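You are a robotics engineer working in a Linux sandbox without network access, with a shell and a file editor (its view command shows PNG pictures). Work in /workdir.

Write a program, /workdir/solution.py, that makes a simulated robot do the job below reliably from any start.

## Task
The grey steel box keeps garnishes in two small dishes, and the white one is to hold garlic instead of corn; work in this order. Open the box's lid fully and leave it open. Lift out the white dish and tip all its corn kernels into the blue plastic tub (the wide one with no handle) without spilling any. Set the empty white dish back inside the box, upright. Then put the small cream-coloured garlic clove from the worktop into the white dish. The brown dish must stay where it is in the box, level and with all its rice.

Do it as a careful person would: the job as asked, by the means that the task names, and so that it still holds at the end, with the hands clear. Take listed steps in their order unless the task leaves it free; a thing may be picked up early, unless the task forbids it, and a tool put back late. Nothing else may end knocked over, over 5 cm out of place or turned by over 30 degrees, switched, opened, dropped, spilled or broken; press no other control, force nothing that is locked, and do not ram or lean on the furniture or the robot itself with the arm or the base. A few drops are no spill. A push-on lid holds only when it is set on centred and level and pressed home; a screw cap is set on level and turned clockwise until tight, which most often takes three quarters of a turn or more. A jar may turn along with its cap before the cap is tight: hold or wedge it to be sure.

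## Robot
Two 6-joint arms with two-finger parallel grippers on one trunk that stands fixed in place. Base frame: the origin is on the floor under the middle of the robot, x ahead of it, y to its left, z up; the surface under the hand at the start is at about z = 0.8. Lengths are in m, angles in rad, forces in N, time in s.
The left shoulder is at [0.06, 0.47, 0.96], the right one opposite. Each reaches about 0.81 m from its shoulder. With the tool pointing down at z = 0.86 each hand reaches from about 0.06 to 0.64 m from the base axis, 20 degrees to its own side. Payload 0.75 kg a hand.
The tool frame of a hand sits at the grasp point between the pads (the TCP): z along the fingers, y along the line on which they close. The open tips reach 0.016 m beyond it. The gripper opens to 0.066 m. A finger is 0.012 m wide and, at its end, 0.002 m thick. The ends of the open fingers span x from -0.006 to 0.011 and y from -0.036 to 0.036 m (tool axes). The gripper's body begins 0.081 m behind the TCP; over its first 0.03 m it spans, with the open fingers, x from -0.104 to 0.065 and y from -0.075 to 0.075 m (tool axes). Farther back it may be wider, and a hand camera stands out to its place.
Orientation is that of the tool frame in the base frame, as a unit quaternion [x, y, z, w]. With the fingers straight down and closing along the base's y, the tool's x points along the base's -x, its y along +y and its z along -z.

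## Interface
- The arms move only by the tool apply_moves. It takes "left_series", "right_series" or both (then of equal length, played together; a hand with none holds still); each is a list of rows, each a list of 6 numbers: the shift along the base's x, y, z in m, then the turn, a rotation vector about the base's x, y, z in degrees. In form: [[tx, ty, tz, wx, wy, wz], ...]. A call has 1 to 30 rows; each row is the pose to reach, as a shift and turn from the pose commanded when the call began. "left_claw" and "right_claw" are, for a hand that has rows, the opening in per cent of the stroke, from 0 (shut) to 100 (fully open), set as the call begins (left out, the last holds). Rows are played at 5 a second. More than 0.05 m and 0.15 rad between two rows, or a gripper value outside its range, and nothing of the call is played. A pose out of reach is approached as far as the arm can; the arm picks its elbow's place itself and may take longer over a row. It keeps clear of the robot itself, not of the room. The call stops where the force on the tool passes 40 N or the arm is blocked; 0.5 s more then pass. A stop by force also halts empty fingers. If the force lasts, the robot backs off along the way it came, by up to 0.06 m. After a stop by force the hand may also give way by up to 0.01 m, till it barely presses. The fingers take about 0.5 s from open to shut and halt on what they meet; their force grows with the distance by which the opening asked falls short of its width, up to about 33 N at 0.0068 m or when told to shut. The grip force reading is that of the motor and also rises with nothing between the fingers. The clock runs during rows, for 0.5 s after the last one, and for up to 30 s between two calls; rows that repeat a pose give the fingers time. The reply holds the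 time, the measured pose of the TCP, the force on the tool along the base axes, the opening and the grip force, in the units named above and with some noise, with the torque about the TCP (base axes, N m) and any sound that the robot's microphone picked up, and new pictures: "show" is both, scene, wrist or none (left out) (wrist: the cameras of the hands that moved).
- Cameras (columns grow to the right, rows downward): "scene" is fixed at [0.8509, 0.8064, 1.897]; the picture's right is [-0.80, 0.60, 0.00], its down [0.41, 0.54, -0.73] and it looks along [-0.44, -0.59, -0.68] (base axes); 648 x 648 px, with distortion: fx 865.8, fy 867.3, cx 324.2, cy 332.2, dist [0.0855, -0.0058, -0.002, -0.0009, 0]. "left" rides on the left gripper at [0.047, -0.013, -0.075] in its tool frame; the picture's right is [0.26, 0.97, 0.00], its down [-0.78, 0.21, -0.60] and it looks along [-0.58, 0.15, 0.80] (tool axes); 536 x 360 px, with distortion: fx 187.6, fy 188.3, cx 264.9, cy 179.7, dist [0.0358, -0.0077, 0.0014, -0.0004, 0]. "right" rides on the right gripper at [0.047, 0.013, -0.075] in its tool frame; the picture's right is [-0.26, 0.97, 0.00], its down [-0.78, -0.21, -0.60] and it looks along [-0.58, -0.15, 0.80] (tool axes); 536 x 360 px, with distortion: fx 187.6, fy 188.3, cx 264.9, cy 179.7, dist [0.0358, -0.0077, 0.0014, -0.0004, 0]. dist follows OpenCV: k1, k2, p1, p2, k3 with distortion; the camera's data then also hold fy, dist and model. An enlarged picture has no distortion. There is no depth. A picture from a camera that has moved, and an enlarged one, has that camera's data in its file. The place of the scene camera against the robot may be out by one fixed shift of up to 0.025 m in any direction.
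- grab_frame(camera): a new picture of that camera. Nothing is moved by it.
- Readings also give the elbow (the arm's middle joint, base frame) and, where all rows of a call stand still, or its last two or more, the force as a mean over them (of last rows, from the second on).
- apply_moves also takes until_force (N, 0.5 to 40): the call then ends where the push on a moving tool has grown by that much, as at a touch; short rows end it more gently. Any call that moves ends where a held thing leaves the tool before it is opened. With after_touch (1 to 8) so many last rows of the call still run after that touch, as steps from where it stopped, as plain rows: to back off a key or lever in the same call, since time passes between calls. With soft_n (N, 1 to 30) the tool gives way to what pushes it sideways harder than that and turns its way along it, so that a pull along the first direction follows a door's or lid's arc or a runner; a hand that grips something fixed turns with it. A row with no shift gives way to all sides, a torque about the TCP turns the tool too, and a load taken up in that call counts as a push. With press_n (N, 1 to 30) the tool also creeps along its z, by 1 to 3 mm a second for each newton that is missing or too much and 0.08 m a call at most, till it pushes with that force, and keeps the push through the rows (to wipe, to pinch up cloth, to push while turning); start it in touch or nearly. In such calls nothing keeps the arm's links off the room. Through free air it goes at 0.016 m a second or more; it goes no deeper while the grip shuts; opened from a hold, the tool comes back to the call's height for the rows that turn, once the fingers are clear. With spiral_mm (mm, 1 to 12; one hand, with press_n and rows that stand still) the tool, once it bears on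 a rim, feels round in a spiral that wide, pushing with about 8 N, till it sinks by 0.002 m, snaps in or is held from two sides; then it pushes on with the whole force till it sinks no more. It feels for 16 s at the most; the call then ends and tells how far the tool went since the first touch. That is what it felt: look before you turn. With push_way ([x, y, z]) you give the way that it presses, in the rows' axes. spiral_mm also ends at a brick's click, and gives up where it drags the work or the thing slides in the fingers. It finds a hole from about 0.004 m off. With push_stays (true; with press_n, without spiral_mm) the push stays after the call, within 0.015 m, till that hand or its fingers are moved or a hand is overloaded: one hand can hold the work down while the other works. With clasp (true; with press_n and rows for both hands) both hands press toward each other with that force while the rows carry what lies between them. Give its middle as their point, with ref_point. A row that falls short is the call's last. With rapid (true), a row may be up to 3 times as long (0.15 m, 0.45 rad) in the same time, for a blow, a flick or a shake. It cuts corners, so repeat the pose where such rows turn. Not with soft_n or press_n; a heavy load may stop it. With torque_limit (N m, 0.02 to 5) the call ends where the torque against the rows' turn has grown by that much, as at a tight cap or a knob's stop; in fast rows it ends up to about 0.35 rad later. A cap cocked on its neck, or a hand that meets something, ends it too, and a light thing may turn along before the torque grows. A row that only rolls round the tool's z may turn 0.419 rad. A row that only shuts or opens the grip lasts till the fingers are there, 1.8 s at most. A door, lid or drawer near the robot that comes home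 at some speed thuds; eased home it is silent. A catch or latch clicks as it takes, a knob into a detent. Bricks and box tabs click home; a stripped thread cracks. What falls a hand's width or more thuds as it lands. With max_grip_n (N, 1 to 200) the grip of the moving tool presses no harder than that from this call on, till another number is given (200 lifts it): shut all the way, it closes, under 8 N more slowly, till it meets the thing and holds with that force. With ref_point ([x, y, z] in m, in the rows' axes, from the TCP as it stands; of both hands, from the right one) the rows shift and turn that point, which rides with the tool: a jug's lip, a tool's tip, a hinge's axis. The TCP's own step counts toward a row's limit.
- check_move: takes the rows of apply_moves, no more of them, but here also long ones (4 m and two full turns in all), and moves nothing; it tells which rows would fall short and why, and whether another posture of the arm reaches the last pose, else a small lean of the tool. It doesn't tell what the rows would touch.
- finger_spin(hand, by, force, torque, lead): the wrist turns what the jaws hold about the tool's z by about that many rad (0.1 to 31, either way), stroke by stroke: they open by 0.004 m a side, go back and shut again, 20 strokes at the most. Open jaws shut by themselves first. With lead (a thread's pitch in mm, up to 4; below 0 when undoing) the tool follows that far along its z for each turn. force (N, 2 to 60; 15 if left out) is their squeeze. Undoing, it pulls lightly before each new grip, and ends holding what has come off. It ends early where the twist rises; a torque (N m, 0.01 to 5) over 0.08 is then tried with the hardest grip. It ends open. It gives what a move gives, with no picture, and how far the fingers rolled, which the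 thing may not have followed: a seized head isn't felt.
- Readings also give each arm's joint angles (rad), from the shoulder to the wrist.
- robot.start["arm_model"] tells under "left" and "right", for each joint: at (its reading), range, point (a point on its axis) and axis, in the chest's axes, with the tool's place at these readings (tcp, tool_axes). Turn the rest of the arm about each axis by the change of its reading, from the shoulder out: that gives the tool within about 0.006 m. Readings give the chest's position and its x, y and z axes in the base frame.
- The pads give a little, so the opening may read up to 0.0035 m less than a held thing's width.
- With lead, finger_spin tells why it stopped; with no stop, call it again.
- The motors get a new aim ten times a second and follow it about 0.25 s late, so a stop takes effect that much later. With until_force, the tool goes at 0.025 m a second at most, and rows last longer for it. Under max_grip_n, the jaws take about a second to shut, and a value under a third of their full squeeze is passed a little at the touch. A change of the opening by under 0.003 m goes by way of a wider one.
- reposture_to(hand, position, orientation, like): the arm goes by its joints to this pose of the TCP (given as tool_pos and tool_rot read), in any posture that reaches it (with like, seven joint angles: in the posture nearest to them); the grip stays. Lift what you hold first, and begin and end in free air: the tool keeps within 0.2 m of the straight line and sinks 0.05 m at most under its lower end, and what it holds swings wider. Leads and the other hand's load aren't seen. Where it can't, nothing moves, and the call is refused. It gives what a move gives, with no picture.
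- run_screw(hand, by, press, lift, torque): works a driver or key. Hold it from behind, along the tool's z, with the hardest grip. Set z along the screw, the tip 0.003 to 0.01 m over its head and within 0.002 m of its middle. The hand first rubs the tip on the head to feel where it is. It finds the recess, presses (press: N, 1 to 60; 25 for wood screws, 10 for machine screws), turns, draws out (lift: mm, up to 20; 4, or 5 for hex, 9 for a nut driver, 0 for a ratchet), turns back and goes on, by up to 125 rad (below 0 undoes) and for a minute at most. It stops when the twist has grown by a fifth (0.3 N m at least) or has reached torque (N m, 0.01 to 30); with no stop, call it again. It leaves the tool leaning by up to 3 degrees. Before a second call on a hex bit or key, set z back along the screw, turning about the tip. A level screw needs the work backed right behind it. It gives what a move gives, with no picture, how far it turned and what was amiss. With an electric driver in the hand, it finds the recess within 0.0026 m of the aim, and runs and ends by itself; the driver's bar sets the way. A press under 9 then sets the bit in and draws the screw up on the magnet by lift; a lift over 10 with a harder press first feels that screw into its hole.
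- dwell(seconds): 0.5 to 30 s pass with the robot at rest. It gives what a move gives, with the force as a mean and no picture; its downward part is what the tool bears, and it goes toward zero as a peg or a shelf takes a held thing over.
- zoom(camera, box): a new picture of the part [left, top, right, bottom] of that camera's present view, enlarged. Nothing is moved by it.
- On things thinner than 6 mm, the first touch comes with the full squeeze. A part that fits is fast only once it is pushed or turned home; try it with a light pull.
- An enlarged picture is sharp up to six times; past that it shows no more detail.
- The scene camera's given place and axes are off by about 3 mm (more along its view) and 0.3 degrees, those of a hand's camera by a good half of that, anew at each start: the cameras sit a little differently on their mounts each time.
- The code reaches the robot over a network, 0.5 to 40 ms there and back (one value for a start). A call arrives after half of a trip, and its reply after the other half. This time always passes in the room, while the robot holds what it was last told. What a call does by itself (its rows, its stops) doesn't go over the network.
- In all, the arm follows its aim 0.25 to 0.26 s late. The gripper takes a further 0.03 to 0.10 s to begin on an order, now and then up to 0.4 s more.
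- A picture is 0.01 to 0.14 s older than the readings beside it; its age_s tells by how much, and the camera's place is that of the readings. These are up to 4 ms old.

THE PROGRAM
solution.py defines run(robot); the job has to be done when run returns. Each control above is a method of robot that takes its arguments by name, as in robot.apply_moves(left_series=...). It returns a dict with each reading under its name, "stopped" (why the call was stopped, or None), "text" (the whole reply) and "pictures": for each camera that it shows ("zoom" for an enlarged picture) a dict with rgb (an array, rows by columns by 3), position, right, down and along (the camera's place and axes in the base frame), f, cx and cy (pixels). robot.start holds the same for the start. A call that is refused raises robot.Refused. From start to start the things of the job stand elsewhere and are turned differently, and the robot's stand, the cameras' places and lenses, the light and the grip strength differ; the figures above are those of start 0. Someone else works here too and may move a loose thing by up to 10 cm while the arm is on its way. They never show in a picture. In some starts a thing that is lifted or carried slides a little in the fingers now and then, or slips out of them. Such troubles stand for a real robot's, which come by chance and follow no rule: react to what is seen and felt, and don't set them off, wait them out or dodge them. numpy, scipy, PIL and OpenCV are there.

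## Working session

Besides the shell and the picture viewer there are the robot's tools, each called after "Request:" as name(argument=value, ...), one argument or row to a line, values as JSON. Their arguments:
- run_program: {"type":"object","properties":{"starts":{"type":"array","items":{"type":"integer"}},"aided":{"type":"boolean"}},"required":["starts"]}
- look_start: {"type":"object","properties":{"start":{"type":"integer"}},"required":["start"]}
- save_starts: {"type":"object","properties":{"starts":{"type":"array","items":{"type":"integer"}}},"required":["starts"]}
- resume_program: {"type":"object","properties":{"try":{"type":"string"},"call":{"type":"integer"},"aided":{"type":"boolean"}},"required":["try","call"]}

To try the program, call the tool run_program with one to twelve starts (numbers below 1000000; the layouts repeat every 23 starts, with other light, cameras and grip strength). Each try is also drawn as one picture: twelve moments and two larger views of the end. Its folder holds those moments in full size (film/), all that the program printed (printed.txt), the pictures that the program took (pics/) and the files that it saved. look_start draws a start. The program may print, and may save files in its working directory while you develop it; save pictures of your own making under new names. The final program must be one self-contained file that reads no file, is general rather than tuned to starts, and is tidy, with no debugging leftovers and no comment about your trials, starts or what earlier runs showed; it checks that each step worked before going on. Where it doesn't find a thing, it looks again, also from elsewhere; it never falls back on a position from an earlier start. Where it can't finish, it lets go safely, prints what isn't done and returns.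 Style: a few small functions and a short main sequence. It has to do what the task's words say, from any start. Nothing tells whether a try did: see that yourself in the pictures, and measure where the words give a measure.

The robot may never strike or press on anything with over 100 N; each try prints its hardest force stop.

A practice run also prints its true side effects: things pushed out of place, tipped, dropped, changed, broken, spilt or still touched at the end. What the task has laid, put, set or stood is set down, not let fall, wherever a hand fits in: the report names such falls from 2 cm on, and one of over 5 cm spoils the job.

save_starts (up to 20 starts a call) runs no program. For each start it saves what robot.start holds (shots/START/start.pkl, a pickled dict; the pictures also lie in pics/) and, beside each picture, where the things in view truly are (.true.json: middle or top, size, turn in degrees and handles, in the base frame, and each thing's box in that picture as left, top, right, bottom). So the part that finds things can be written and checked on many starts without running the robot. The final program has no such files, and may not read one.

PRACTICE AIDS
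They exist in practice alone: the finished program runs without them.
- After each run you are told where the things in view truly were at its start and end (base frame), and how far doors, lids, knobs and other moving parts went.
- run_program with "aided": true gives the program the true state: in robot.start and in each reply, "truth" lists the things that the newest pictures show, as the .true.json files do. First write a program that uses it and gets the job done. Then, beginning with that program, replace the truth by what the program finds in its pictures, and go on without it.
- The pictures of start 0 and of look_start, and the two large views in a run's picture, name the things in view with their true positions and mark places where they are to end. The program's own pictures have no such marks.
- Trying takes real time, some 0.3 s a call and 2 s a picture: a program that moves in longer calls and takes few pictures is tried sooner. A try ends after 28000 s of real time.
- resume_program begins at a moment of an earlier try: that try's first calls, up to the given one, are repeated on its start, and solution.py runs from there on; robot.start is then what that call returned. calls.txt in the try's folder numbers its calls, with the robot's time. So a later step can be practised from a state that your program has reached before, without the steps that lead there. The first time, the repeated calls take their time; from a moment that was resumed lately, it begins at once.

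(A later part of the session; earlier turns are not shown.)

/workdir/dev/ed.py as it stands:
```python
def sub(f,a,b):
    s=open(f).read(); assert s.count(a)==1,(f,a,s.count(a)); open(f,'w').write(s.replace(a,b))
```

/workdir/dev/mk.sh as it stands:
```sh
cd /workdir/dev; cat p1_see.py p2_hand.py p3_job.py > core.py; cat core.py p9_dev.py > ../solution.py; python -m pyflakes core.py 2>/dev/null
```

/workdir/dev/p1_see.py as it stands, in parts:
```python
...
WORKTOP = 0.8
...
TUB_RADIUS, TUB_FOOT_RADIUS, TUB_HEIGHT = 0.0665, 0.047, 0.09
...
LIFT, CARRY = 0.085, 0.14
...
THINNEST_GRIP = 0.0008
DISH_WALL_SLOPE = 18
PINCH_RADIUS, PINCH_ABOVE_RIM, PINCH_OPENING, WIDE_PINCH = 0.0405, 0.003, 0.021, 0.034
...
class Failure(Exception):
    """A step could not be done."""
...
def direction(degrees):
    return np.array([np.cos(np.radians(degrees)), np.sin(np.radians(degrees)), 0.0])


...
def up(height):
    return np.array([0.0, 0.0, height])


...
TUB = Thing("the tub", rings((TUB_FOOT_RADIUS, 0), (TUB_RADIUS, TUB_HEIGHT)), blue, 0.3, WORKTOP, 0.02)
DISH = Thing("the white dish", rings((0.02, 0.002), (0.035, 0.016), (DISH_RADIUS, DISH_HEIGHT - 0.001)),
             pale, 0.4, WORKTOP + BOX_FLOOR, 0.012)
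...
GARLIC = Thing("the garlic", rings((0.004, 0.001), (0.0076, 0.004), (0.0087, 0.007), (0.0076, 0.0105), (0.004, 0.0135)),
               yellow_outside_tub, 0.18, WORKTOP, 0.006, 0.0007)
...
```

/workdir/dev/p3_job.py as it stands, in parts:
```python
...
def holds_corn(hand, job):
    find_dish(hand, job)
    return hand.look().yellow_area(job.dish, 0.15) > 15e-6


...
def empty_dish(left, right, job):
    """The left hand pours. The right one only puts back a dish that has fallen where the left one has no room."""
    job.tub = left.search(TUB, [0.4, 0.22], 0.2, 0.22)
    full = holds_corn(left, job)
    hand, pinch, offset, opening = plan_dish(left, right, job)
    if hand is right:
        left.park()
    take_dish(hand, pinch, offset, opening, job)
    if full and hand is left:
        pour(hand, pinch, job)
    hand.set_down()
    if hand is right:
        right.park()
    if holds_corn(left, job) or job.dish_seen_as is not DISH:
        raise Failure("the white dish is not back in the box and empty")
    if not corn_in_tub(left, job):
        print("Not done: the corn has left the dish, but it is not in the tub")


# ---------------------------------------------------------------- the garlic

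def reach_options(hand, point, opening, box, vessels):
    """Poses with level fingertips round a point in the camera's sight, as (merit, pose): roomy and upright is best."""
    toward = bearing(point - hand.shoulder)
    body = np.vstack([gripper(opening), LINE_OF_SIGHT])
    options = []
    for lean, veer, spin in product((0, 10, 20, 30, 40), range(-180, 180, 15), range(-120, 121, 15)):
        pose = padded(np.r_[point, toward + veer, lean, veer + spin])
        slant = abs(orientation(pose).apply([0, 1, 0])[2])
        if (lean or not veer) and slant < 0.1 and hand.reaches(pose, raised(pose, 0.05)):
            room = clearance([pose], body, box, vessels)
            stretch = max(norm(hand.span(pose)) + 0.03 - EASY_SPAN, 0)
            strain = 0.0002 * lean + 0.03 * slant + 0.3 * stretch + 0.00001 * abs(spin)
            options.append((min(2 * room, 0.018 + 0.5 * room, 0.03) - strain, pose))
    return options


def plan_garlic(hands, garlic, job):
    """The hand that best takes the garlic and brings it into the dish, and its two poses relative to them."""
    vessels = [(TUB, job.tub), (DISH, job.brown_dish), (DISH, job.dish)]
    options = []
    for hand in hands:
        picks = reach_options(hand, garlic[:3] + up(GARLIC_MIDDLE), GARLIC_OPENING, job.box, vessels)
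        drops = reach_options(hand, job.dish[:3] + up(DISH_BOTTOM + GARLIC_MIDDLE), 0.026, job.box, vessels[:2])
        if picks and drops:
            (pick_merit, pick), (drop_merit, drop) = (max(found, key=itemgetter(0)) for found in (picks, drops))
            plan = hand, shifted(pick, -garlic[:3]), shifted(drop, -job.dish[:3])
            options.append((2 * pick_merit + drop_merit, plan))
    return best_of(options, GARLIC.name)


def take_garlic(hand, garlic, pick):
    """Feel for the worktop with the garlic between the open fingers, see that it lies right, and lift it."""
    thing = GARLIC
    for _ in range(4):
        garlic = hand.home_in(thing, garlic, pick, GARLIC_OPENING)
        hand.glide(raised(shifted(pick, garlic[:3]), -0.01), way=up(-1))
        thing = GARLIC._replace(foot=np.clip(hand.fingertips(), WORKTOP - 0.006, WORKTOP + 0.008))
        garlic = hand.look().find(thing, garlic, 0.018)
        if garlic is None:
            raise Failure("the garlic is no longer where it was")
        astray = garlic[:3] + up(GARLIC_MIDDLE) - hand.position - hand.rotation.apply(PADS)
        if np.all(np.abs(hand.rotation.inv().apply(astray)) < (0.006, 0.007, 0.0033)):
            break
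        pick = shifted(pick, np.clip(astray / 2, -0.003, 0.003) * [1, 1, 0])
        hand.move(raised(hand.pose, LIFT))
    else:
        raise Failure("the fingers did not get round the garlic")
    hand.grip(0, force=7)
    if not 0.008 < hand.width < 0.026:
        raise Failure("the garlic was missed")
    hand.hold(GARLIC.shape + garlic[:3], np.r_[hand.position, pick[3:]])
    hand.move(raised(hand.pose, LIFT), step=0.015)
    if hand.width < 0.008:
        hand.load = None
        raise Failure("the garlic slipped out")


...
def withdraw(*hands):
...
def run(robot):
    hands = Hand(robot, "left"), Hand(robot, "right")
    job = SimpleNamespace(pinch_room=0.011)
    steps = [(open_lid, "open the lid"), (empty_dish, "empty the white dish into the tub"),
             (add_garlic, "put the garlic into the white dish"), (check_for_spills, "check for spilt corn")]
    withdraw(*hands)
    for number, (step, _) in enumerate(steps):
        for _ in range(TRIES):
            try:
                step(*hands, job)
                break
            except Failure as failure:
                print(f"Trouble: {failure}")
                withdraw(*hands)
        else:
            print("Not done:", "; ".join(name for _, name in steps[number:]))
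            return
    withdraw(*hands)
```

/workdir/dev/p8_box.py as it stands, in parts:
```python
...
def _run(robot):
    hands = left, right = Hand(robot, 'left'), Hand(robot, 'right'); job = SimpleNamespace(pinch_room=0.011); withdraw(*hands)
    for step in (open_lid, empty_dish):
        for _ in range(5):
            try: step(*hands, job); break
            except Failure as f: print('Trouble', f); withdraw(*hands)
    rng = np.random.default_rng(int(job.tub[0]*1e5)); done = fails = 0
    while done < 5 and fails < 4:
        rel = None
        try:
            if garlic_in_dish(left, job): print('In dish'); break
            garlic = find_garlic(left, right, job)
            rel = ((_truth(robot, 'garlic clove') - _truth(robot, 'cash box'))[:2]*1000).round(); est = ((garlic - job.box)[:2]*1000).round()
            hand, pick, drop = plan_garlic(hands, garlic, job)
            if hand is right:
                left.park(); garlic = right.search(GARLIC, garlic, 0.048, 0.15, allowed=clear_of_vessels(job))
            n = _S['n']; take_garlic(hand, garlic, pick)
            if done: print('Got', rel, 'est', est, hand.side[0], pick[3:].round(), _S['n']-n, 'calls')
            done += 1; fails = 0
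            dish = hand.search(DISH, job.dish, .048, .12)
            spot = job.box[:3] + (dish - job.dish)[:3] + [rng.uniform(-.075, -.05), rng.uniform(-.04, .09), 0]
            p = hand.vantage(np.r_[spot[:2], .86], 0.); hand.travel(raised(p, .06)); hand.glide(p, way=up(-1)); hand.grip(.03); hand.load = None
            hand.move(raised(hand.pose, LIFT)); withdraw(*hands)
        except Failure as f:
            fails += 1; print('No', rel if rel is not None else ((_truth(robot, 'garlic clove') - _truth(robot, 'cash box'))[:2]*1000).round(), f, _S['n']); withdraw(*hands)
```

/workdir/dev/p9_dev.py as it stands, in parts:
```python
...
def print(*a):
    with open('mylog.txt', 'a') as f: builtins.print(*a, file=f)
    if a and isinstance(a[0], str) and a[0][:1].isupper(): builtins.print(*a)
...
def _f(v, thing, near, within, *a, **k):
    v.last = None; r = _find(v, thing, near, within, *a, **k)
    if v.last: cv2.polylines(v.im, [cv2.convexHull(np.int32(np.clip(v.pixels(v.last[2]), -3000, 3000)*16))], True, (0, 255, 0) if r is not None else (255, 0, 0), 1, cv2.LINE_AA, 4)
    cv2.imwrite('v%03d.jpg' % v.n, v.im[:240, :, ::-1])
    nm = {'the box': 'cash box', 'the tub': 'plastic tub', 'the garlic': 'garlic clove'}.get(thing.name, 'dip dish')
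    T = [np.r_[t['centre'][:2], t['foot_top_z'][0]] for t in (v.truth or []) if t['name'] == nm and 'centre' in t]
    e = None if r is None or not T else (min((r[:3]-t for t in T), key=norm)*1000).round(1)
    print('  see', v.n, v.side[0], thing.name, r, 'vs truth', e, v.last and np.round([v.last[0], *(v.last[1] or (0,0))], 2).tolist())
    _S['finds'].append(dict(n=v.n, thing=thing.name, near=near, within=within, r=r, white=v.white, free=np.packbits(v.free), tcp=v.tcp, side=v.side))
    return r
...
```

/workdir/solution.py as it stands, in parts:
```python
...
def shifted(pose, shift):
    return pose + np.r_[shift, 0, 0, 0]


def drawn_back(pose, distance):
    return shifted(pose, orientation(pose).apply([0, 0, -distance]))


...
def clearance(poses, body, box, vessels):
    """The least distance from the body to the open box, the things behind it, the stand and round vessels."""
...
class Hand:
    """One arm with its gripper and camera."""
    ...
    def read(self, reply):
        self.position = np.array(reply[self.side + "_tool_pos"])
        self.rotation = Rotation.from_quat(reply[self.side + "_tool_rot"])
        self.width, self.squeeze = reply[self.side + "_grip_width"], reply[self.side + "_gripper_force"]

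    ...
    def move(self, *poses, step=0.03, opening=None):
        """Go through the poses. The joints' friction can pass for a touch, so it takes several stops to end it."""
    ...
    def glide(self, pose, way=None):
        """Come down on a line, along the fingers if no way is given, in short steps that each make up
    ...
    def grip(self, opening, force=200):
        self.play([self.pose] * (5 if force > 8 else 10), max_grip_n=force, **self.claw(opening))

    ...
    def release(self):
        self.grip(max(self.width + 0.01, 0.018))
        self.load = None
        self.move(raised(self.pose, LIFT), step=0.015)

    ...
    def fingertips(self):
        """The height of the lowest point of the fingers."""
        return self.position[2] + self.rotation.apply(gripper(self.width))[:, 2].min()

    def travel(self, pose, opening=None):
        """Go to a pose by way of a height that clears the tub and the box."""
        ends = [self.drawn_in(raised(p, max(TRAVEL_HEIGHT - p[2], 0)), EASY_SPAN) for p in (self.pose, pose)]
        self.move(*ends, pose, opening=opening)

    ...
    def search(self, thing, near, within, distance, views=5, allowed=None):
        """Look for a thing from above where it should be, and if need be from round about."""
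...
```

```bash
cd /workdir; grep -n "^best the garlic\|^No\|^Got" runs/055_start267/mylog.txt | cut -c1-200; awk 'f&&n++<62; /^Got/{f=1}' runs/055_start267/mylog.txt | sed -e 's/  */ /g; s/\[ /[/g; s/ \]/]/g; s/the //; s/vs truth/e/; s/0\.\([0-9]\)/.\1/g' | cut -c1-200 | tail -38
```

```text
66:best the garlic 73.9 ['right', array([-0.001, -0.   ,  0.016, 14.389, 20.   ,  0.   ]), array([-0.001, -0.001,  0.022, 58.605, 20.   ,  0.   ])]
77:No [-143.  133.] the garlic is no longer where it was 118
87:best the garlic 80.8 ['right', array([ 0.002, -0.001,  0.016, 56.977,  0.   , 75.   ]), array([-0.001, -0.001,  0.022, 58.622, 20.   ,  0.   ])]
130:best the garlic 26.8 ['right', array([  0.005,  -0.   ,   0.015, 179.317,  20.   , 180.   ]), array([-0.001, -0.001,  0.022, 58.587, 20.   ,  0.   ])]
148:Got [-72. -14.] est [-72.  -7.] r [179.  20. 180.] 22 calls
168:best the garlic 9.4 ['right', array([  0.   ,  -0.   ,   0.016, -35.322,  10.   ,   0.   ]), array([-0.001, -0.001,  0.022, 58.401, 20.   ,  0.   ])]
209:No [-48. -30.] the fingers did not get round the garlic 354
219:best the garlic 15.3 ['right', array([  0.005,  -0.   ,   0.015, 177.342,  20.   , 180.   ]), array([  0.   ,  -0.001,   0.022, 105.248,  20.   ,   0.   ])]
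267:No [-51. -27.] the fingers did not get round the garlic 446
280:No [-31. -45.] the white dish was not found 460
293:No [-31. -45.] the white dish was not found 472
255 r t396 to [.4303 -.1541 .8999] [-35. 10. 0.] err [-1.3 -2.8 5.7] F [2. 2. 6.] w .0359 
 see 256 r garlic [.4411 -.1596 .8 .7928] e [4.1 -6.6 -1.] [.0, .38, .05]
263 r glide [.4344 -.1548 .8655] err [-.2 0. .4] w .0359 [[-1,-2,-2 -1,0,-1 0,2,1 1,2,1 0,0,-1 0,0,1 0,0,0]]
 see 264 r garlic [.4409 -.159 .8002 -.0236] e [3.9 -6. -.8] [.0, .4, .06]
270 r glide [.4372 -.1564 .8439] err [-0. .4 -.1] w .0359 [[0,0,1 0,0,0 0,0,0 0,1,0 0,0,1 0,0,0]]
 see 271 r garlic [.4406 -.1589 .8002 .5241] e [3.6 -5.9 -.8] [.0, .39, .05]
276 r glide [.441 -.1591 .8064] err [4.9 -1.2 24.] w .0359 [[1,0,3 4,0,6 6,0,7 7,0,9 -18,-1,-26]]
 see 277 r garlic [.4377 -.1552 .8074 3.6254] e [1.7 -2.2 6.4] [.0, .36, .01]
278 r t412 to [.4497 -.159 .9107] [-35. 10. 0.] err [-5.5 -3.3 -2.3] F [-2. 0. -9.] w .036 
279 r t414 to [.423 -.1444 .9073] [-35. 10. 0.] err [-1.4 -2.8 2.8] F [4. 4. 5.] w .036 
 see 280 r garlic [.4379 -.1585 .808 4.5819] e [1.9 -4.5 7.] [.0, .37, .03]
287 r glide [.4282 -.1513 .8734] err [.4 .6 .5] w .036 [[-2,2,3 0,0,1 1,0,-1 0,0,0 0,0,0 1,0,0 0,1,0]]
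 see 288 r garlic [.4379 -.1572 .8079 6.0693] e [1.9 -3.2 6.9] [.0, .37, .02]
293 r glide [.4313 -.1522 .8517] err [.2 -.5 .6] w .0357 [[0,0,-1 0,0,-1 1,0,0 0,0,0 0,0,1]]
 see 294 r garlic [.4384 -.1572 .8078 7.3282] e [2.4 -3.2 6.8] [.0, .36, .02]
300 r glide [.4357 -.155 .814] err [2.6 -1.8 19.] w .0354 [[1,0,3 4,0,4 6,-1,5 4,-1,5 4,-1,7 -21,3,-24]]
 see 301 r garlic [.4327 -.156 .8074 3.8279] e [.7 -2. 6.4] [.0, .36, .01]
302 r t430 to [.441 -.1552 .9132] [-35. 10. 0.] err [-4.2 -2.6 -21.4] F [-0. -1. -9.] w .0359 
303 r t432 to [.4153 -.145 .9073] [-35. 10. 0.] err [-1.1 -1.7 3.6] F [4. 4. 6.] w .0359 
 see 304 r garlic [.4359 -.1616 .8078 3.7199] e [3.9 -7.6 6.8] [.0, .36, .03]
311 r glide [.4235 -.1541 .8733] err [.5 .1 .2] w .0359 [[-2,1,1 1,0,0 0,0,0 0,0,0 -1,0,0 0,0,0 1,0,0]]
 see 312 r garlic [.4333 -.158 .8079 3.6186] e [1.3 -4. 6.9] [.0, .37, .02]
319 r glide [.4239 -.1528 .8517] err [1.4 -.5 1.1] w .0358 [[1,-2,0 0,-1,-2 0,0,1 1,1,1 2,1,2 3,0,1 -7,-3,-7]]
 see 320 r garlic [.4318 -.1579 .8078 2.4126] e [1.8 -3.9 6.8] [.0, .36, .02]
326 r glide [.4264 -.1555 .8141] err [1.4 -2. 17.7] w .0352 [[2,3,6 6,0,5 0,-3,0 1,-3,5 2,-2,5 -4,4,-13]]
 see 327 r garlic [.4205 -.1573 .8074 3.9914] e [1.5 -2.3 6.4] [.0, .36, .01]
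328 r t450 to [.4238 -.1534 .9068] [-35. 10. 0.] err [-4.4 -5.7 -19.8] F [0. -0. -8.] w .036 
329 r t451 to [.4001 -.1463 .9073] [-35. 10. 0.] err [.3 -3.5 5.9] F [3. 2. 6.] w .036 
 see 330 r garlic [.419 -.1613 .8079 5.9198] e [2. -5.3 6.9] [.0, .36, .03]
337 r glide [.4035 -.1538 .8734] err [-.1 0. -.2] w .036 [[0,1,-1 -2,1,0 -1,1,0 0,-1,0 0,0,0 0,0,0 0,0,0]]
 see 338 r garlic [.4184 -.1604 .8079 7.8796] e [1.4 -4.4 6.9] [.0, .37, .03]
345 r glide [.406 -.1551 .8517] err [4.2 -1.8 2.5] w .0357 [[0,0,0 0,0,2 1,0,1 3,0,1 4,0,2 4,0,2 -10,-1,-10]]
 see 346 r garlic [.4178 -.1601 .8078 8.7635] e [1.8 -4.1 6.8] [.0, .36, .02]
352 r glide [.4094 -.1576 .814] err [-.1 .1 16.4] w .0348 [[4,0,7 6,0,7 -3,-1,-4 -2,0,5 0,1,4 1,-2,-12]]
 see 353 r garlic [.4003 -.1569 .8074 12.0377] e [1.3 -.9 6.4] [.0, .36, .01]
354 r t469 to [.4026 -.1538 .9023] [-35. 10. 0.] err [-4. -6.8 -16.9] F [0. -1. -9.] w .036 
No [-48. -30.] fingers did not get round the garlic 354
355 l t470 to [.3 .38 1.1] [-20. 0. 0.] err [-1.5 1.6 5.3] F [1. -1. 0.] w .066 
```

```bash
cd /workdir/dev; python - <<'E'
from ed import sub
f='p3_job.py'
sub(f,'def reach_options(hand, point, opening, box, vessels):','def reach_options(hand, point, opening, vessels, job):')
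sub(f,'''            room = clearance([pose], body, box, vessels)
            stretch''','''            room = clearance([pose, drawn_back(pose, LIFT)], body, job.box, vessels)
            stretch''')
sub(f,'''            options.append((min(2 * room, 0.018 + 0.5 * room, 0.03) - strain, pose))
''','''            if room > job.garlic_room:
                options.append((min(2 * room, 0.018 + 0.5 * room, 0.03) - strain, pose))
''')
sub(f,'GARLIC_OPENING, job.box, vessels)','GARLIC_OPENING, vessels, job)')
sub(f,'0.026, job.box, vessels[:2])','0.026, vessels[:2], job)')
sub(f,'def take_garlic(hand, garlic, pick):','def take_garlic(hand, garlic, pick, job):')
sub(f,'    take_garlic(hand, garlic, pick)\n','    take_garlic(hand, garlic, pick, job)\n')
sub(f,'''        thing = GARLIC._replace(foot=np.clip(hand.fingertips(), WORKTOP - 0.006, WORKTOP + 0.008))
''','''        if hand.fingertips() > WORKTOP + 0.011:
            job.garlic_room += 0.003
            raise Failure("the fingers did not get down to the garlic")
        thing = GARLIC._replace(foot=np.clip(hand.fingertips(), WORKTOP - 0.006, WORKTOP + 0.008))
''')
sub(f,'job = SimpleNamespace(pinch_room=0.011)','job = SimpleNamespace(pinch_room=0.011, garlic_room=-0.006, tub=None, tub_before_fall=None)')
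sub(f,'''    job.tub = left.search(TUB, [0.4, 0.22], 0.2, 0.22)
    full = holds_corn(left, job)
''','''    tub_last_seen, job.tub = job.tub, left.search(TUB, [0.4, 0.22], 0.2, 0.22)
    full = holds_corn(left, job)
    if job.dish_seen_as is not DISH and job.tub_before_fall is None:
        job.tub_before_fall = tub_last_seen
''')
sub(f,'''

# ---------------------------------------------------------------- the garlic
''','''

def restore_tub(left, right, job):
    """Should a falling dish have knocked the tub aside, slide it back by its rim."""
    def way_back():
        job.tub = left.search(TUB, job.tub, 0.12, 0.15)
        return np.r_[(job.tub_before_fall - job.tub)[:2], 0]

    if job.tub_before_fall is None or norm(shift := way_back()) < 0.03:
        return
    pinch = np.r_[job.tub[:3] + [-TUB_RADIUS, 0, TUB_HEIGHT], 0, TUB_WALL_SLOPE, 90]
    left.travel(drawn_back(pinch, 0.05), opening=0.04)
    left.glide(pinch)
    left.grip(0)
    left.move(shifted(left.pose, shift), step=0.005)
    left.release()
    if norm(way_back()) > 0.03:
        raise Failure("the tub is not back at its place")


# ---------------------------------------------------------------- the garlic
''')
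sub(f,'''(empty_dish, "empty the white dish into the tub"),
             (add_garlic, "put the garlic into the white dish"), (check_for_spills, "check for spilt corn")]''','''(empty_dish, "empty the white dish into the tub"),
             (restore_tub, "see that the tub is at its place"), (add_garlic, "put the garlic into the white dish"),
             (check_for_spills, "check for spilt corn")]''')
sub('p1_see.py','DISH_WALL_SLOPE = 18','DISH_WALL_SLOPE, TUB_WALL_SLOPE = 18, 12')
sub('p8_box.py','job = SimpleNamespace(pinch_room=0.011)','job = SimpleNamespace(pinch_room=0.011, garlic_room=-0.006, tub=None, tub_before_fall=None)')
sub('p8_box.py','take_garlic(hand, garlic, pick)','take_garlic(hand, garlic, pick, job)')
sub('p8_box.py','done += 1; fails = 0','done += 1; fails = 0; job.garlic_room = -0.006')
E
python --version
python - <<'E'
import pickle,glob,numpy as np,re
# how high did the fingertips stop in earlier worktop picks?
H=[]
for f in glob.glob('/workdir/runs/0[345]*_start*/mylog.txt'):
    if '055_' in f or '044_' in f: continue
    L=open(f).read().split('\n')
    for a,b in zip(L,L[1:]):
        m=re.search(r'glide \[\s*\S+\s+\S+\s+(0\.80\d*)\s*\] err \[\s*\S+\s+\S+\s+(\S+?)\s*\] w 0.03',a)
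        if m and 'garlic' in b: H.append((round(float(m[1])*1000+float(m[2])-816,1),f.split('/')[3]))
H.sort();print(len(H),H[:2],H[-10:])
E
cat > p8_tub.py <<'E'

# practice: slide the tub away and back
def _run(robot):
    hands = left, right = Hand(robot, 'left'), Hand(robot, 'right'); job = SimpleNamespace(); withdraw(*hands)
    job.tub = home = left.search(TUB, left.search(TUB, [0.4, 0.22], 0.2, 0.22), .12, .15)
    def tr(): return [(t['centre'][:2], t['yaw'], t.get('tilt')) for _, _, q in robot.log for t in q.get('truth') or [] if t['name'] == 'plastic tub'][-1]
    print('Home', tr())
    for goal in (home + [-.03, .08, 0, 0], home, home + [.03, .08, 0, 0], home):
        job.tub_before_fall = goal
        try: restore_tub(left, right, job)
        except Failure as f: print('Trouble', f); withdraw(*hands)
        print('Now', tr(), ((job.tub-goal)[:2]*1000).round())
    if home[1] > .2:
        pinch = np.r_[job.tub[:3] + [-TUB_RADIUS, 0, TUB_HEIGHT], 0, TUB_WALL_SLOPE, 90]
        left.travel(drawn_back(pinch, 0.05), opening=0.04); left.glide(pinch); left.grip(0)
        left.move(*[np.r_[job.tub[:3] + TUB_RADIUS*direction(180+a) + up(TUB_HEIGHT), a, TUB_WALL_SLOPE, 90] for a in range(10, 51, 10)], step=.005); left.release()
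    withdraw(*hands)
E
sh mk.sh; cat p8_tub.py >> ../solution.py
```

```text
Python 3.13.15
87 [(-2.2, '042_start212'), (-1.6, '037_start143')] [(7.4, '049_start256'), (7.6, '048_start256'), (7.7, '048_start256'), (7.8, '048_start256'), (8.0, '049_start258'), (8.7, '049_start256'), (8.7, '049_start256'), (9.5, '049_start256'), (10.0, '036_start145'), (16.3, '049_start258')]
```

Request:
run_program(
  starts=[260,265,263],
  aided=true,
)

```text
start 260: the program ran to its end; ended at 169 s after 105 calls; force stops 0; side effects: spare tub was pushed out of place; picture: runs/056_start260/film.png
truly, at the start (base frame, m): cash box lid middle [0.429, -0.07, 0.873], turned to -0.0 degrees (shut 0.0, open 100.0); plastic tub middle [0.308, 0.249, 0.845], turned -85.0 degrees; garlic clove middle [0.278, 0.128, 0.807], turned -91.0 degrees; cash box hook middle [0.331, -0.081, 0.834], turned to 80.0 degrees (shut 0.0, open 80.0); cash box middle [0.43, -0.07, 0.832], turned -90.0 degrees; press lever middle [0.65, -0.05, 0.997], turned to 115.0 degrees (shut -14.0, open 115.0)
truly, at the end (base frame, m): cash box lid middle [0.429, -0.07, 0.873], turned to -0.0 degrees (shut 0.0, open 100.0); plastic tub middle [0.285, 0.248, 0.845], turned -44.0 degrees; garlic clove middle [0.278, 0.128, 0.807], turned -91.0 degrees; plastic cup middle [0.57, -0.4, 0.854], turned -90.0 degrees; kitchen scale tare button middle [0.544, 0.415, 0.819], slid to -0.0 (shut 0.0, open 0.002); press plate middle [0.647, 0.265, 0.933], turned to 105.0 degrees (shut 0.0, open 105.0); cash box hook middle [0.331, -0.081, 0.834], turned to 80.0 degrees (shut 0.0, open 80.0); enamel mug middle [0.57, -0.54, 0.84], turned -70.0 degrees; cash box middle [0.43, -0.07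, 0.832], turned -90.0 degrees; kitchen scale middle [0.63, 0.47, 0.809], turned -90.0 degrees
truly, parts that move: cash box lid turns from 0 (shut) to 100 (open) degrees: -0 at the start, -0 to -0 on the way, -0 at the end; cash box hook turns from 0 (shut) to 80 (open) degrees: 80 at the start, 80 to 80 on the way, 80 at the end; press lever turns from -14 (shut) to 115 (open) degrees: 115 at the start, 115 to 115 on the way, 115 at the end; press plate turns from 0 (shut) to 105 (open) degrees: 105 at the start, 105 to 105 on the way, 105 at the end; kitchen scale tare button slides from 0 (shut) to 2 (open) mm: -0 at the start, -0 to -0 on the way, -0 at the end
Home ([0.308, 0.249], -85.0, 0)
Now ([0.273, 0.322], -92.0, 0) [-3. -6.]
Now ([0.302, 0.256], -92.0, 0) [-4.  6.]
Now ([0.332, 0.33], -92.0, 0) [-5.  1.]
Now ([0.3, 0.253], -92.0, 0) [-6. -2.]

start 265: the program ran to its end; ended at 150 s after 92 calls; force stops 0; side effects: none; picture: runs/056_start265/film.png
truly, at the start (base frame, m): cash box lid middle [0.429, -0.17, 0.873], turned to -0.0 degrees (shut 0.0, open 100.0); plastic tub middle [0.374, 0.176, 0.845], turned -26.0 degrees; garlic clove middle [0.32, 0.0, 0.807], turned 30.0 degrees; cash box hook middle [0.331, -0.181, 0.834], turned to 80.0 degrees (shut 0.0, open 80.0); cash box middle [0.43, -0.17, 0.832], turned -90.0 degrees; press lever middle [0.65, -0.15, 0.997], turned to 115.0 degrees (shut -14.0, open 115.0); press plate middle [0.647, 0.165, 0.933], turned to 105.0 degrees (shut 0.0, open 105.0)
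truly, at the end (base frame, m): cash box lid middle [0.429, -0.17, 0.873], turned to -0.0 degrees (shut 0.0, open 100.0); plastic tub middle [0.375, 0.182, 0.845], turned -12.0 degrees; garlic clove middle [0.32, 0.0, 0.807], turned 30.0 degrees; cash box hook middle [0.331, -0.181, 0.834], turned to 80.0 degrees (shut 0.0, open 80.0); cash box middle [0.43, -0.17, 0.832], turned -90.0 degrees; kitchen scale tare button middle [0.544, 0.315, 0.819], slid to -0.0 (shut 0.0, open 0.002); plastic cup middle [0.57, -0.5, 0.854], turned -90.0 degrees; press lever middle [0.65, -0.15, 0.997], turned to 115.0 degrees (shut -14.0, open 115.0); kitchen scale middle [0.63, 0.37, 0.809], turned -90.0 degrees; press plate middle [0.647, 0.165, 0.933], turned to 105.0 degrees (shut 0.0, open 105.0); enamel mug middle [0.57, -0.64, 0.84], turned -70.0 degrees
truly, parts that move: cash box lid turns from 0 (shut) to 100 (open) degrees: -0 at the start, -0 to -0 on the way, -0 at the end; cash box hook turns from 0 (shut) to 80 (open) degrees: 80 at the start, 80 to 80 on the way, 80 at the end; press lever turns from -14 (shut) to 115 (open) degrees: 115 at the start, 115 to 115 on the way, 115 at the end; press plate turns from 0 (shut) to 105 (open) degrees: 105 at the start, 105 to 105 on the way, 105 at the end; kitchen scale tare button slides from 0 (shut) to 2 (open) mm: -0 at the start, -0 to -0 on the way, -0 at the end
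Home ([0.374, 0.176], -26.0, 0)
Now ([0.345, 0.265], -15.0, 0) [-1.  7.]
Now ([0.373, 0.184], -12.0, 0) [1. 9.]
Now ([0.401, 0.25], -15.0, 0) [-7. -6.]
Now ([0.375, 0.182], -12.0, 0) [3. 6.]

start 263: the program ran to its end; ended at 141 s after 86 calls; force stops 0; side effects: none; picture: runs/056_start263/film.png
truly, at the start (base frame, m): cash box lid middle [0.429, -0.17, 0.873], turned to -0.0 degrees (shut 0.0, open 100.0); plastic tub middle [0.451, 0.193, 0.845], turned -93.0 degrees; garlic clove middle [0.253, 0.08, 0.807], turned -1.0 degrees; cash box hook middle [0.331, -0.181, 0.834], turned to 80.0 degrees (shut 0.0, open 80.0); cash box middle [0.43, -0.17, 0.832], turned -90.0 degrees; press lever middle [0.65, -0.15, 0.997], turned to 115.0 degrees (shut -14.0, open 115.0)
truly, at the end (base frame, m): cash box lid middle [0.429, -0.17, 0.873], turned to -0.0 degrees (shut 0.0, open 100.0); plastic tub middle [0.449, 0.187, 0.845], turned -69.0 degrees; garlic clove middle [0.253, 0.08, 0.807], turned -1.0 degrees; cash box hook middle [0.331, -0.181, 0.834], turned to 80.0 degrees (shut 0.0, open 80.0); kitchen scale tare button middle [0.544, 0.315, 0.819], slid to -0.0 (shut 0.0, open 0.002); cash box middle [0.43, -0.17, 0.832], turned -90.0 degrees; plastic cup middle [0.57, -0.5, 0.854], turned -90.0 degrees; kitchen scale middle [0.63, 0.37, 0.809], turned -90.0 degrees; press lever middle [0.65, -0.15, 0.997], turned to 115.0 degrees (shut -14.0, open 115.0); press plate middle [0.647, 0.165, 0.933], turned to 105.0 degrees (shut 0.0, open 105.0)
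truly, parts that move: cash box lid turns from 0 (shut) to 100 (open) degrees: -0 at the start, -0 to -0 on the way, -0 at the end; cash box hook turns from 0 (shut) to 80 (open) degrees: 80 at the start, 80 to 80 on the way, 80 at the end; press lever turns from -14 (shut) to 115 (open) degrees: 115 at the start, 115 to 115 on the way, 115 at the end; press plate turns from 0 (shut) to 105 (open) degrees: 105 at the start, 105 to 105 on the way, 105 at the end; kitchen scale tare button slides from 0 (shut) to 2 (open) mm: -0 at the start, -0 to -0 on the way, -0 at the end
Home ([0.451, 0.193], -93.0, 0)
Now ([0.419, 0.268], -96.0, 0) [ 0. -4.]
Now ([0.449, 0.198], -98.0, 0) [0. 6.]
Now ([0.477, 0.264], -102.0, 0) [ -6. -11.]
Now ([0.449, 0.187], -69.0, 0) [ 2. -9.]
```

```bash
cd /workdir/dev; sh mk.sh; cat p8_box.py >> ../solution.py
```

```text
(no output)
```

Request:
run_program(
  starts=[267,265,261,262,268],
  aided=true,
)

```text
start 267: the program ran to its end; ended at 451 s after 311 calls; force stops 1, the hardest at 46 N; side effects: none; picture: runs/057_start267/film.png
truly, at the start (base frame, m): cash box lid middle [0.479, -0.12, 0.873], turned to -0.0 degrees (shut 0.0, open 100.0); plastic tub middle [0.414, 0.251, 0.845], turned 60.0 degrees; garlic clove middle [0.34, 0.011, 0.807], turned 62.0 degrees; cash box hook middle [0.381, -0.131, 0.834], turned to 80.0 degrees (shut 0.0, open 80.0); cash box middle [0.48, -0.12, 0.832], turned -90.0 degrees
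truly, at the end (base frame, m): cash box lid middle [0.585, -0.108, 0.953], turned to 100.0 degrees (shut 0.0, open 100.0); dip dish middle [0.475, -0.051, 0.819], turned -77.0 degrees; plastic tub middle [0.414, 0.251, 0.845], turned 60.0 degrees; cash box top [0.472, -0.108, 0.804], turned -90.0 degrees; garlic clove middle [0.406, -0.028, 0.812], turned -81.0 degrees; dip dish middle [0.472, -0.169, 0.819], turned -90.0 degrees; cash box hook middle [0.373, -0.119, 0.834], turned to 80.0 degrees (shut 0.0, open 80.0); kitchen scale tare button middle [0.594, 0.365, 0.819], slid to -0.0 (shut 0.0, open 0.002); plastic cup middle [0.62, -0.45, 0.854], turned -90.0 degrees; cash box middle [0.472, -0.108, 0.832], turned -90.0 degrees
truly, parts that move: cash box lid turns from 0 (shut) to 100 (open) degrees: -0 at the start, -0 to 100 on the way, 100 at the end; cash box hook turns from 0 (shut) to 80 (open) degrees: 80 at the start, 80 to 80 on the way, 80 at the end; press lever turns from -14 (shut) to 115 (open) degrees: 115 at the start, 115 to 115 on the way, 115 at the end; press plate turns from 0 (shut) to 105 (open) degrees: 105 at the start, 105 to 105 on the way, 105 at the end; kitchen scale tare button slides from 0 (shut) to 2 (open) mm: -0 at the start, -0 to -0 on the way, -0 at the end
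Trouble what the left hand held slipped out
No [-147.  131.] what the right hand held slipped out 160
Got [-169.  133.] est [-149.  143.] r [46. 20.  0.] 26 calls
No [-66.  80.] the fingers did not get down to the garlic 277
No [-66.  80.] the garlic is out of reach 291
No [-66.  80.] the garlic is out of reach 300
No [-66.  80.] the garlic is out of reach 309

start 265: the program ran to its end; ended at 511 s after 298 calls; force stops 1, the hardest at 42 N; side effects: none; picture: runs/057_start265/film.png
truly, at the start (base frame, m): cash box lid middle [0.429, -0.17, 0.873], turned to -0.0 degrees (shut 0.0, open 100.0); plastic tub middle [0.374, 0.176, 0.845], turned -26.0 degrees; garlic clove middle [0.32, 0.0, 0.807], turned 30.0 degrees; cash box hook middle [0.331, -0.181, 0.834], turned to 80.0 degrees (shut 0.0, open 80.0); cash box middle [0.43, -0.17, 0.832], turned -90.0 degrees; press lever middle [0.65, -0.15, 0.997], turned to 115.0 degrees (shut -14.0, open 115.0); press plate middle [0.647, 0.165, 0.933], turned to 105.0 degrees (shut 0.0, open 105.0)
truly, at the end (base frame, m): cash box lid middle [0.54, -0.172, 0.953], turned to 100.0 degrees (shut 0.0, open 100.0); dip dish middle [0.428, -0.116, 0.819], turned -92.0 degrees; plastic tub middle [0.374, 0.176, 0.845], turned -26.0 degrees; dip dish middle [0.427, -0.232, 0.819], turned -90.0 degrees; cash box hook middle [0.327, -0.183, 0.834], turned to 80.0 degrees (shut 0.0, open 80.0); cash box middle [0.427, -0.172, 0.832], turned -90.0 degrees; kitchen scale tare button middle [0.544, 0.315, 0.819], slid to -0.0 (shut 0.0, open 0.002); plastic cup middle [0.57, -0.5, 0.854], turned -90.0 degrees; press lever middle [0.65, -0.15, 0.997], turned to 115.0 degrees (shut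 -14.0, open 115.0); kitchen scale middle [0.63, 0.37, 0.809], turned -90.0 degrees; press plate middle [0.647, 0.165, 0.933], turned to 105.0 degrees (shut 0.0, open 105.0); enamel mug middle [0.57, -0.64, 0.84], turned -70.0 degrees
truly, parts that move: cash box lid turns from 0 (shut) to 100 (open) degrees: -0 at the start, -0 to 100 on the way, 100 at the end; cash box hook turns from 0 (shut) to 80 (open) degrees: 80 at the start, 80 to 80 on the way, 80 at the end; press lever turns from -14 (shut) to 115 (open) degrees: 115 at the start, 115 to 115 on the way, 115 at the end; press plate turns from 0 (shut) to 105 (open) degrees: 105 at the start, 105 to 105 on the way, 105 at the end; kitchen scale tare button slides from 0 (shut) to 2 (open) mm: -0 at the start, -0 to -0 on the way, -0 at the end
Got [-68. -21.] est [-72. -12.] r [163.  20.   0.] 26 calls
No [-80. -33.] the garlic is out of reach 233
No [-80. -33.] the garlic is out of reach 254
No [-80. -33.] the garlic is out of reach 275
No [-80. -33.] the garlic is out of reach 296

start 261: the program ran to its end; ended at 360 s after 226 calls; force stops 0; side effects: none; picture: runs/057_start261/film.png
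truly, at the start (base frame, m): cash box lid middle [0.429, -0.12, 0.873], turned to -0.0 degrees (shut 0.0, open 100.0); plastic tub middle [0.358, 0.152, 0.845], turned -93.0 degrees; garlic clove middle [0.252, 0.089, 0.807], turned 47.0 degrees; cash box hook middle [0.331, -0.131, 0.834], turned to 80.0 degrees (shut 0.0, open 80.0); cash box middle [0.43, -0.12, 0.832], turned -90.0 degrees; press lever middle [0.65, -0.1, 0.997], turned to 115.0 degrees (shut -14.0, open 115.0); press plate middle [0.647, 0.215, 0.933], turned to 105.0 degrees (shut 0.0, open 105.0)
truly, at the end (base frame, m): cash box lid middle [0.547, -0.121, 0.953], turned to 100.0 degrees (shut 0.0, open 100.0); dip dish middle [0.431, -0.065, 0.819], turned -93.0 degrees; plastic tub middle [0.359, 0.154, 0.845], turned -93.0 degrees; cash box top [0.433, -0.121, 0.804], turned -90.0 degrees; garlic clove middle [0.38, -0.144, 0.81], turned -55.0 degrees; dip dish middle [0.433, -0.181, 0.819], turned -90.0 degrees; cash box hook middle [0.334, -0.132, 0.834], turned to 80.0 degrees (shut 0.0, open 80.0); plastic cup middle [0.57, -0.45, 0.854], turned -90.0 degrees; cash box middle [0.433, -0.121, 0.832], turned -90.0 degrees; press plate middle [0.647, 0.215, 0.933], turned to 105.0 degrees (shut 0.0, open 105.0); enamel mug middle [0.57, -0.59, 0.84], turned -70.0 degrees
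truly, parts that move: cash box lid turns from 0 (shut) to 100 (open) degrees: -0 at the start, -0 to 100 on the way, 100 at the end; cash box hook turns from 0 (shut) to 80 (open) degrees: 80 at the start, 80 to 80 on the way, 80 at the end; press lever turns from -14 (shut) to 115 (open) degrees: 115 at the start, 115 to 115 on the way, 115 at the end; press plate turns from 0 (shut) to 105 (open) degrees: 105 at the start, 105 to 105 on the way, 105 at the end; kitchen scale tare button slides from 0 (shut) to 2 (open) mm: -0 at the start, -0 to -0 on the way, -0 at the end
No [-66.  14.] the garlic is no longer where it was 195
No [-53. -23.] the garlic is out of reach 206
No [-53. -23.] the garlic is out of reach 215
No [-53. -23.] the garlic is out of reach 224

start 262: the program ran to its end; ended at 559 s after 379 calls; force stops 0; side effects: none; picture: runs/057_start262/film.png
truly, at the start (base frame, m): cash box lid middle [0.429, -0.07, 0.873], turned to -0.0 degrees (shut 0.0, open 100.0); plastic tub middle [0.367, 0.228, 0.845], turned 58.0 degrees; garlic clove middle [0.283, 0.078, 0.807], turned 143.0 degrees; cash box hook middle [0.331, -0.081, 0.834], turned to 80.0 degrees (shut 0.0, open 80.0); cash box middle [0.43, -0.07, 0.832], turned -90.0 degrees; press lever middle [0.65, -0.05, 0.997], turned to 115.0 degrees (shut -14.0, open 115.0)
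truly, at the end (base frame, m): cash box lid middle [0.531, -0.071, 0.953], turned to 100.0 degrees (shut 0.0, open 100.0); dip dish middle [0.413, -0.017, 0.819], turned -82.0 degrees; plastic tub middle [0.367, 0.228, 0.845], turned 58.0 degrees; cash box top [0.418, -0.077, 0.804], turned -87.0 degrees; garlic clove middle [0.345, -0.046, 0.811], turned -62.0 degrees; dip dish middle [0.421, -0.137, 0.819], turned -87.0 degrees; plastic cup middle [0.57, -0.4, 0.854], turned -90.0 degrees; cash box hook middle [0.32, -0.093, 0.834], turned to 80.0 degrees (shut 0.0, open 80.0); press plate middle [0.647, 0.265, 0.933], turned to 105.0 degrees (shut 0.0, open 105.0); enamel mug middle [0.57, -0.54, 0.84], turned -70.0 degrees; cash box middle [0.418, -0.077, 0.832], turned -87.0 degrees
truly, parts that move: cash box lid turns from 0 (shut) to 100 (open) degrees: -0 at the start, -0 to 100 on the way, 100 at the end; cash box hook turns from 0 (shut) to 80 (open) degrees: 80 at the start, 80 to 80 on the way, 80 at the end; press lever turns from -14 (shut) to 115 (open) degrees: 115 at the start, 115 to 115 on the way, 115 at the end; press plate turns from 0 (shut) to 105 (open) degrees: 105 at the start, 105 to 105 on the way, 105 at the end; kitchen scale tare button slides from 0 (shut) to 2 (open) mm: -0 at the start, -0 to -0 on the way, -0 at the end
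Got [-58. -22.] est [-59. -35.] r [169.  10. 180.] 26 calls
Got [-64.  54.] est [-72.  44.] r [146.  10. -30.] 25 calls
No [-70.  33.] the fingers did not get down to the garlic 324
No [-73.  31.] the garlic is out of reach 343
No [-73.  31.] the garlic is out of reach 360
No [-73.  31.] the garlic is out of reach 377

start 268: the program ran to its end; ended at 515 s after 306 calls; force stops 0; side effects: none; picture: runs/057_start268/film.png
truly, at the start (base frame, m): cash box lid middle [0.429, -0.17, 0.873], turned to -0.0 degrees (shut 0.0, open 100.0); plastic tub middle [0.32, 0.188, 0.845], turned -143.0 degrees; garlic clove middle [0.325, -0.006, 0.807], turned 134.0 degrees; cash box hook middle [0.331, -0.181, 0.834], turned to 80.0 degrees (shut 0.0, open 80.0); cash box middle [0.43, -0.17, 0.832], turned -90.0 degrees; press lever middle [0.65, -0.15, 0.997], turned to 115.0 degrees (shut -14.0, open 115.0); kitchen scale tare button middle [0.544, 0.315, 0.819], slid to -0.0 (shut 0.0, open 0.002)
truly, at the end (base frame, m): cash box lid middle [0.525, -0.17, 0.953], turned to 100.0 degrees (shut 0.0, open 100.0); dip dish middle [0.414, -0.124, 0.819], turned -94.0 degrees; plastic tub middle [0.32, 0.188, 0.845], turned -143.0 degrees; cash box top [0.412, -0.174, 0.804], turned -88.0 degrees; garlic clove middle [0.334, -0.187, 0.812], turned -35.0 degrees; dip dish middle [0.415, -0.235, 0.819], turned -88.0 degrees; cash box hook middle [0.313, -0.188, 0.834], turned to 80.0 degrees (shut 0.0, open 80.0); cash box middle [0.412, -0.174, 0.832], turned -88.0 degrees; kitchen scale tare button middle [0.544, 0.315, 0.819], slid to -0.0 (shut 0.0, open 0.002); plastic cup middle [0.57, -0.5, 0.854], turned -90.0 degrees;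 press lever middle [0.65, -0.15, 0.997], turned to 115.0 degrees (shut -14.0, open 115.0); kitchen scale middle [0.63, 0.37, 0.809], turned -90.0 degrees; press plate middle [0.647, 0.165, 0.933], turned to 105.0 degrees (shut 0.0, open 105.0); enamel mug middle [0.57, -0.64, 0.84], turned -70.0 degrees
truly, parts that move: cash box lid turns from 0 (shut) to 100 (open) degrees: -0 at the start, -0 to 100 on the way, 100 at the end; cash box hook turns from 0 (shut) to 80 (open) degrees: 80 at the start, 80 to 80 on the way, 80 at the end; press lever turns from -14 (shut) to 115 (open) degrees: 115 at the start, 115 to 115 on the way, 115 at the end; kitchen scale tare button slides from 0 (shut) to 2 (open) mm: -0 at the start, -0 to -0 on the way, -0 at the end; press plate turns from 0 (shut) to 105 (open) degrees: 105 at the start, 105 to 105 on the way, 105 at the end
Got [-71.  -3.] est [-75.   9.] r [166.  20.   0.] 28 calls
No [-78. -13.] the garlic is out of reach 235
No [-78. -13.] the garlic is out of reach 258
No [-78. -13.] the garlic is out of reach 281
No [-78. -13.] the garlic is out of reach 304
```

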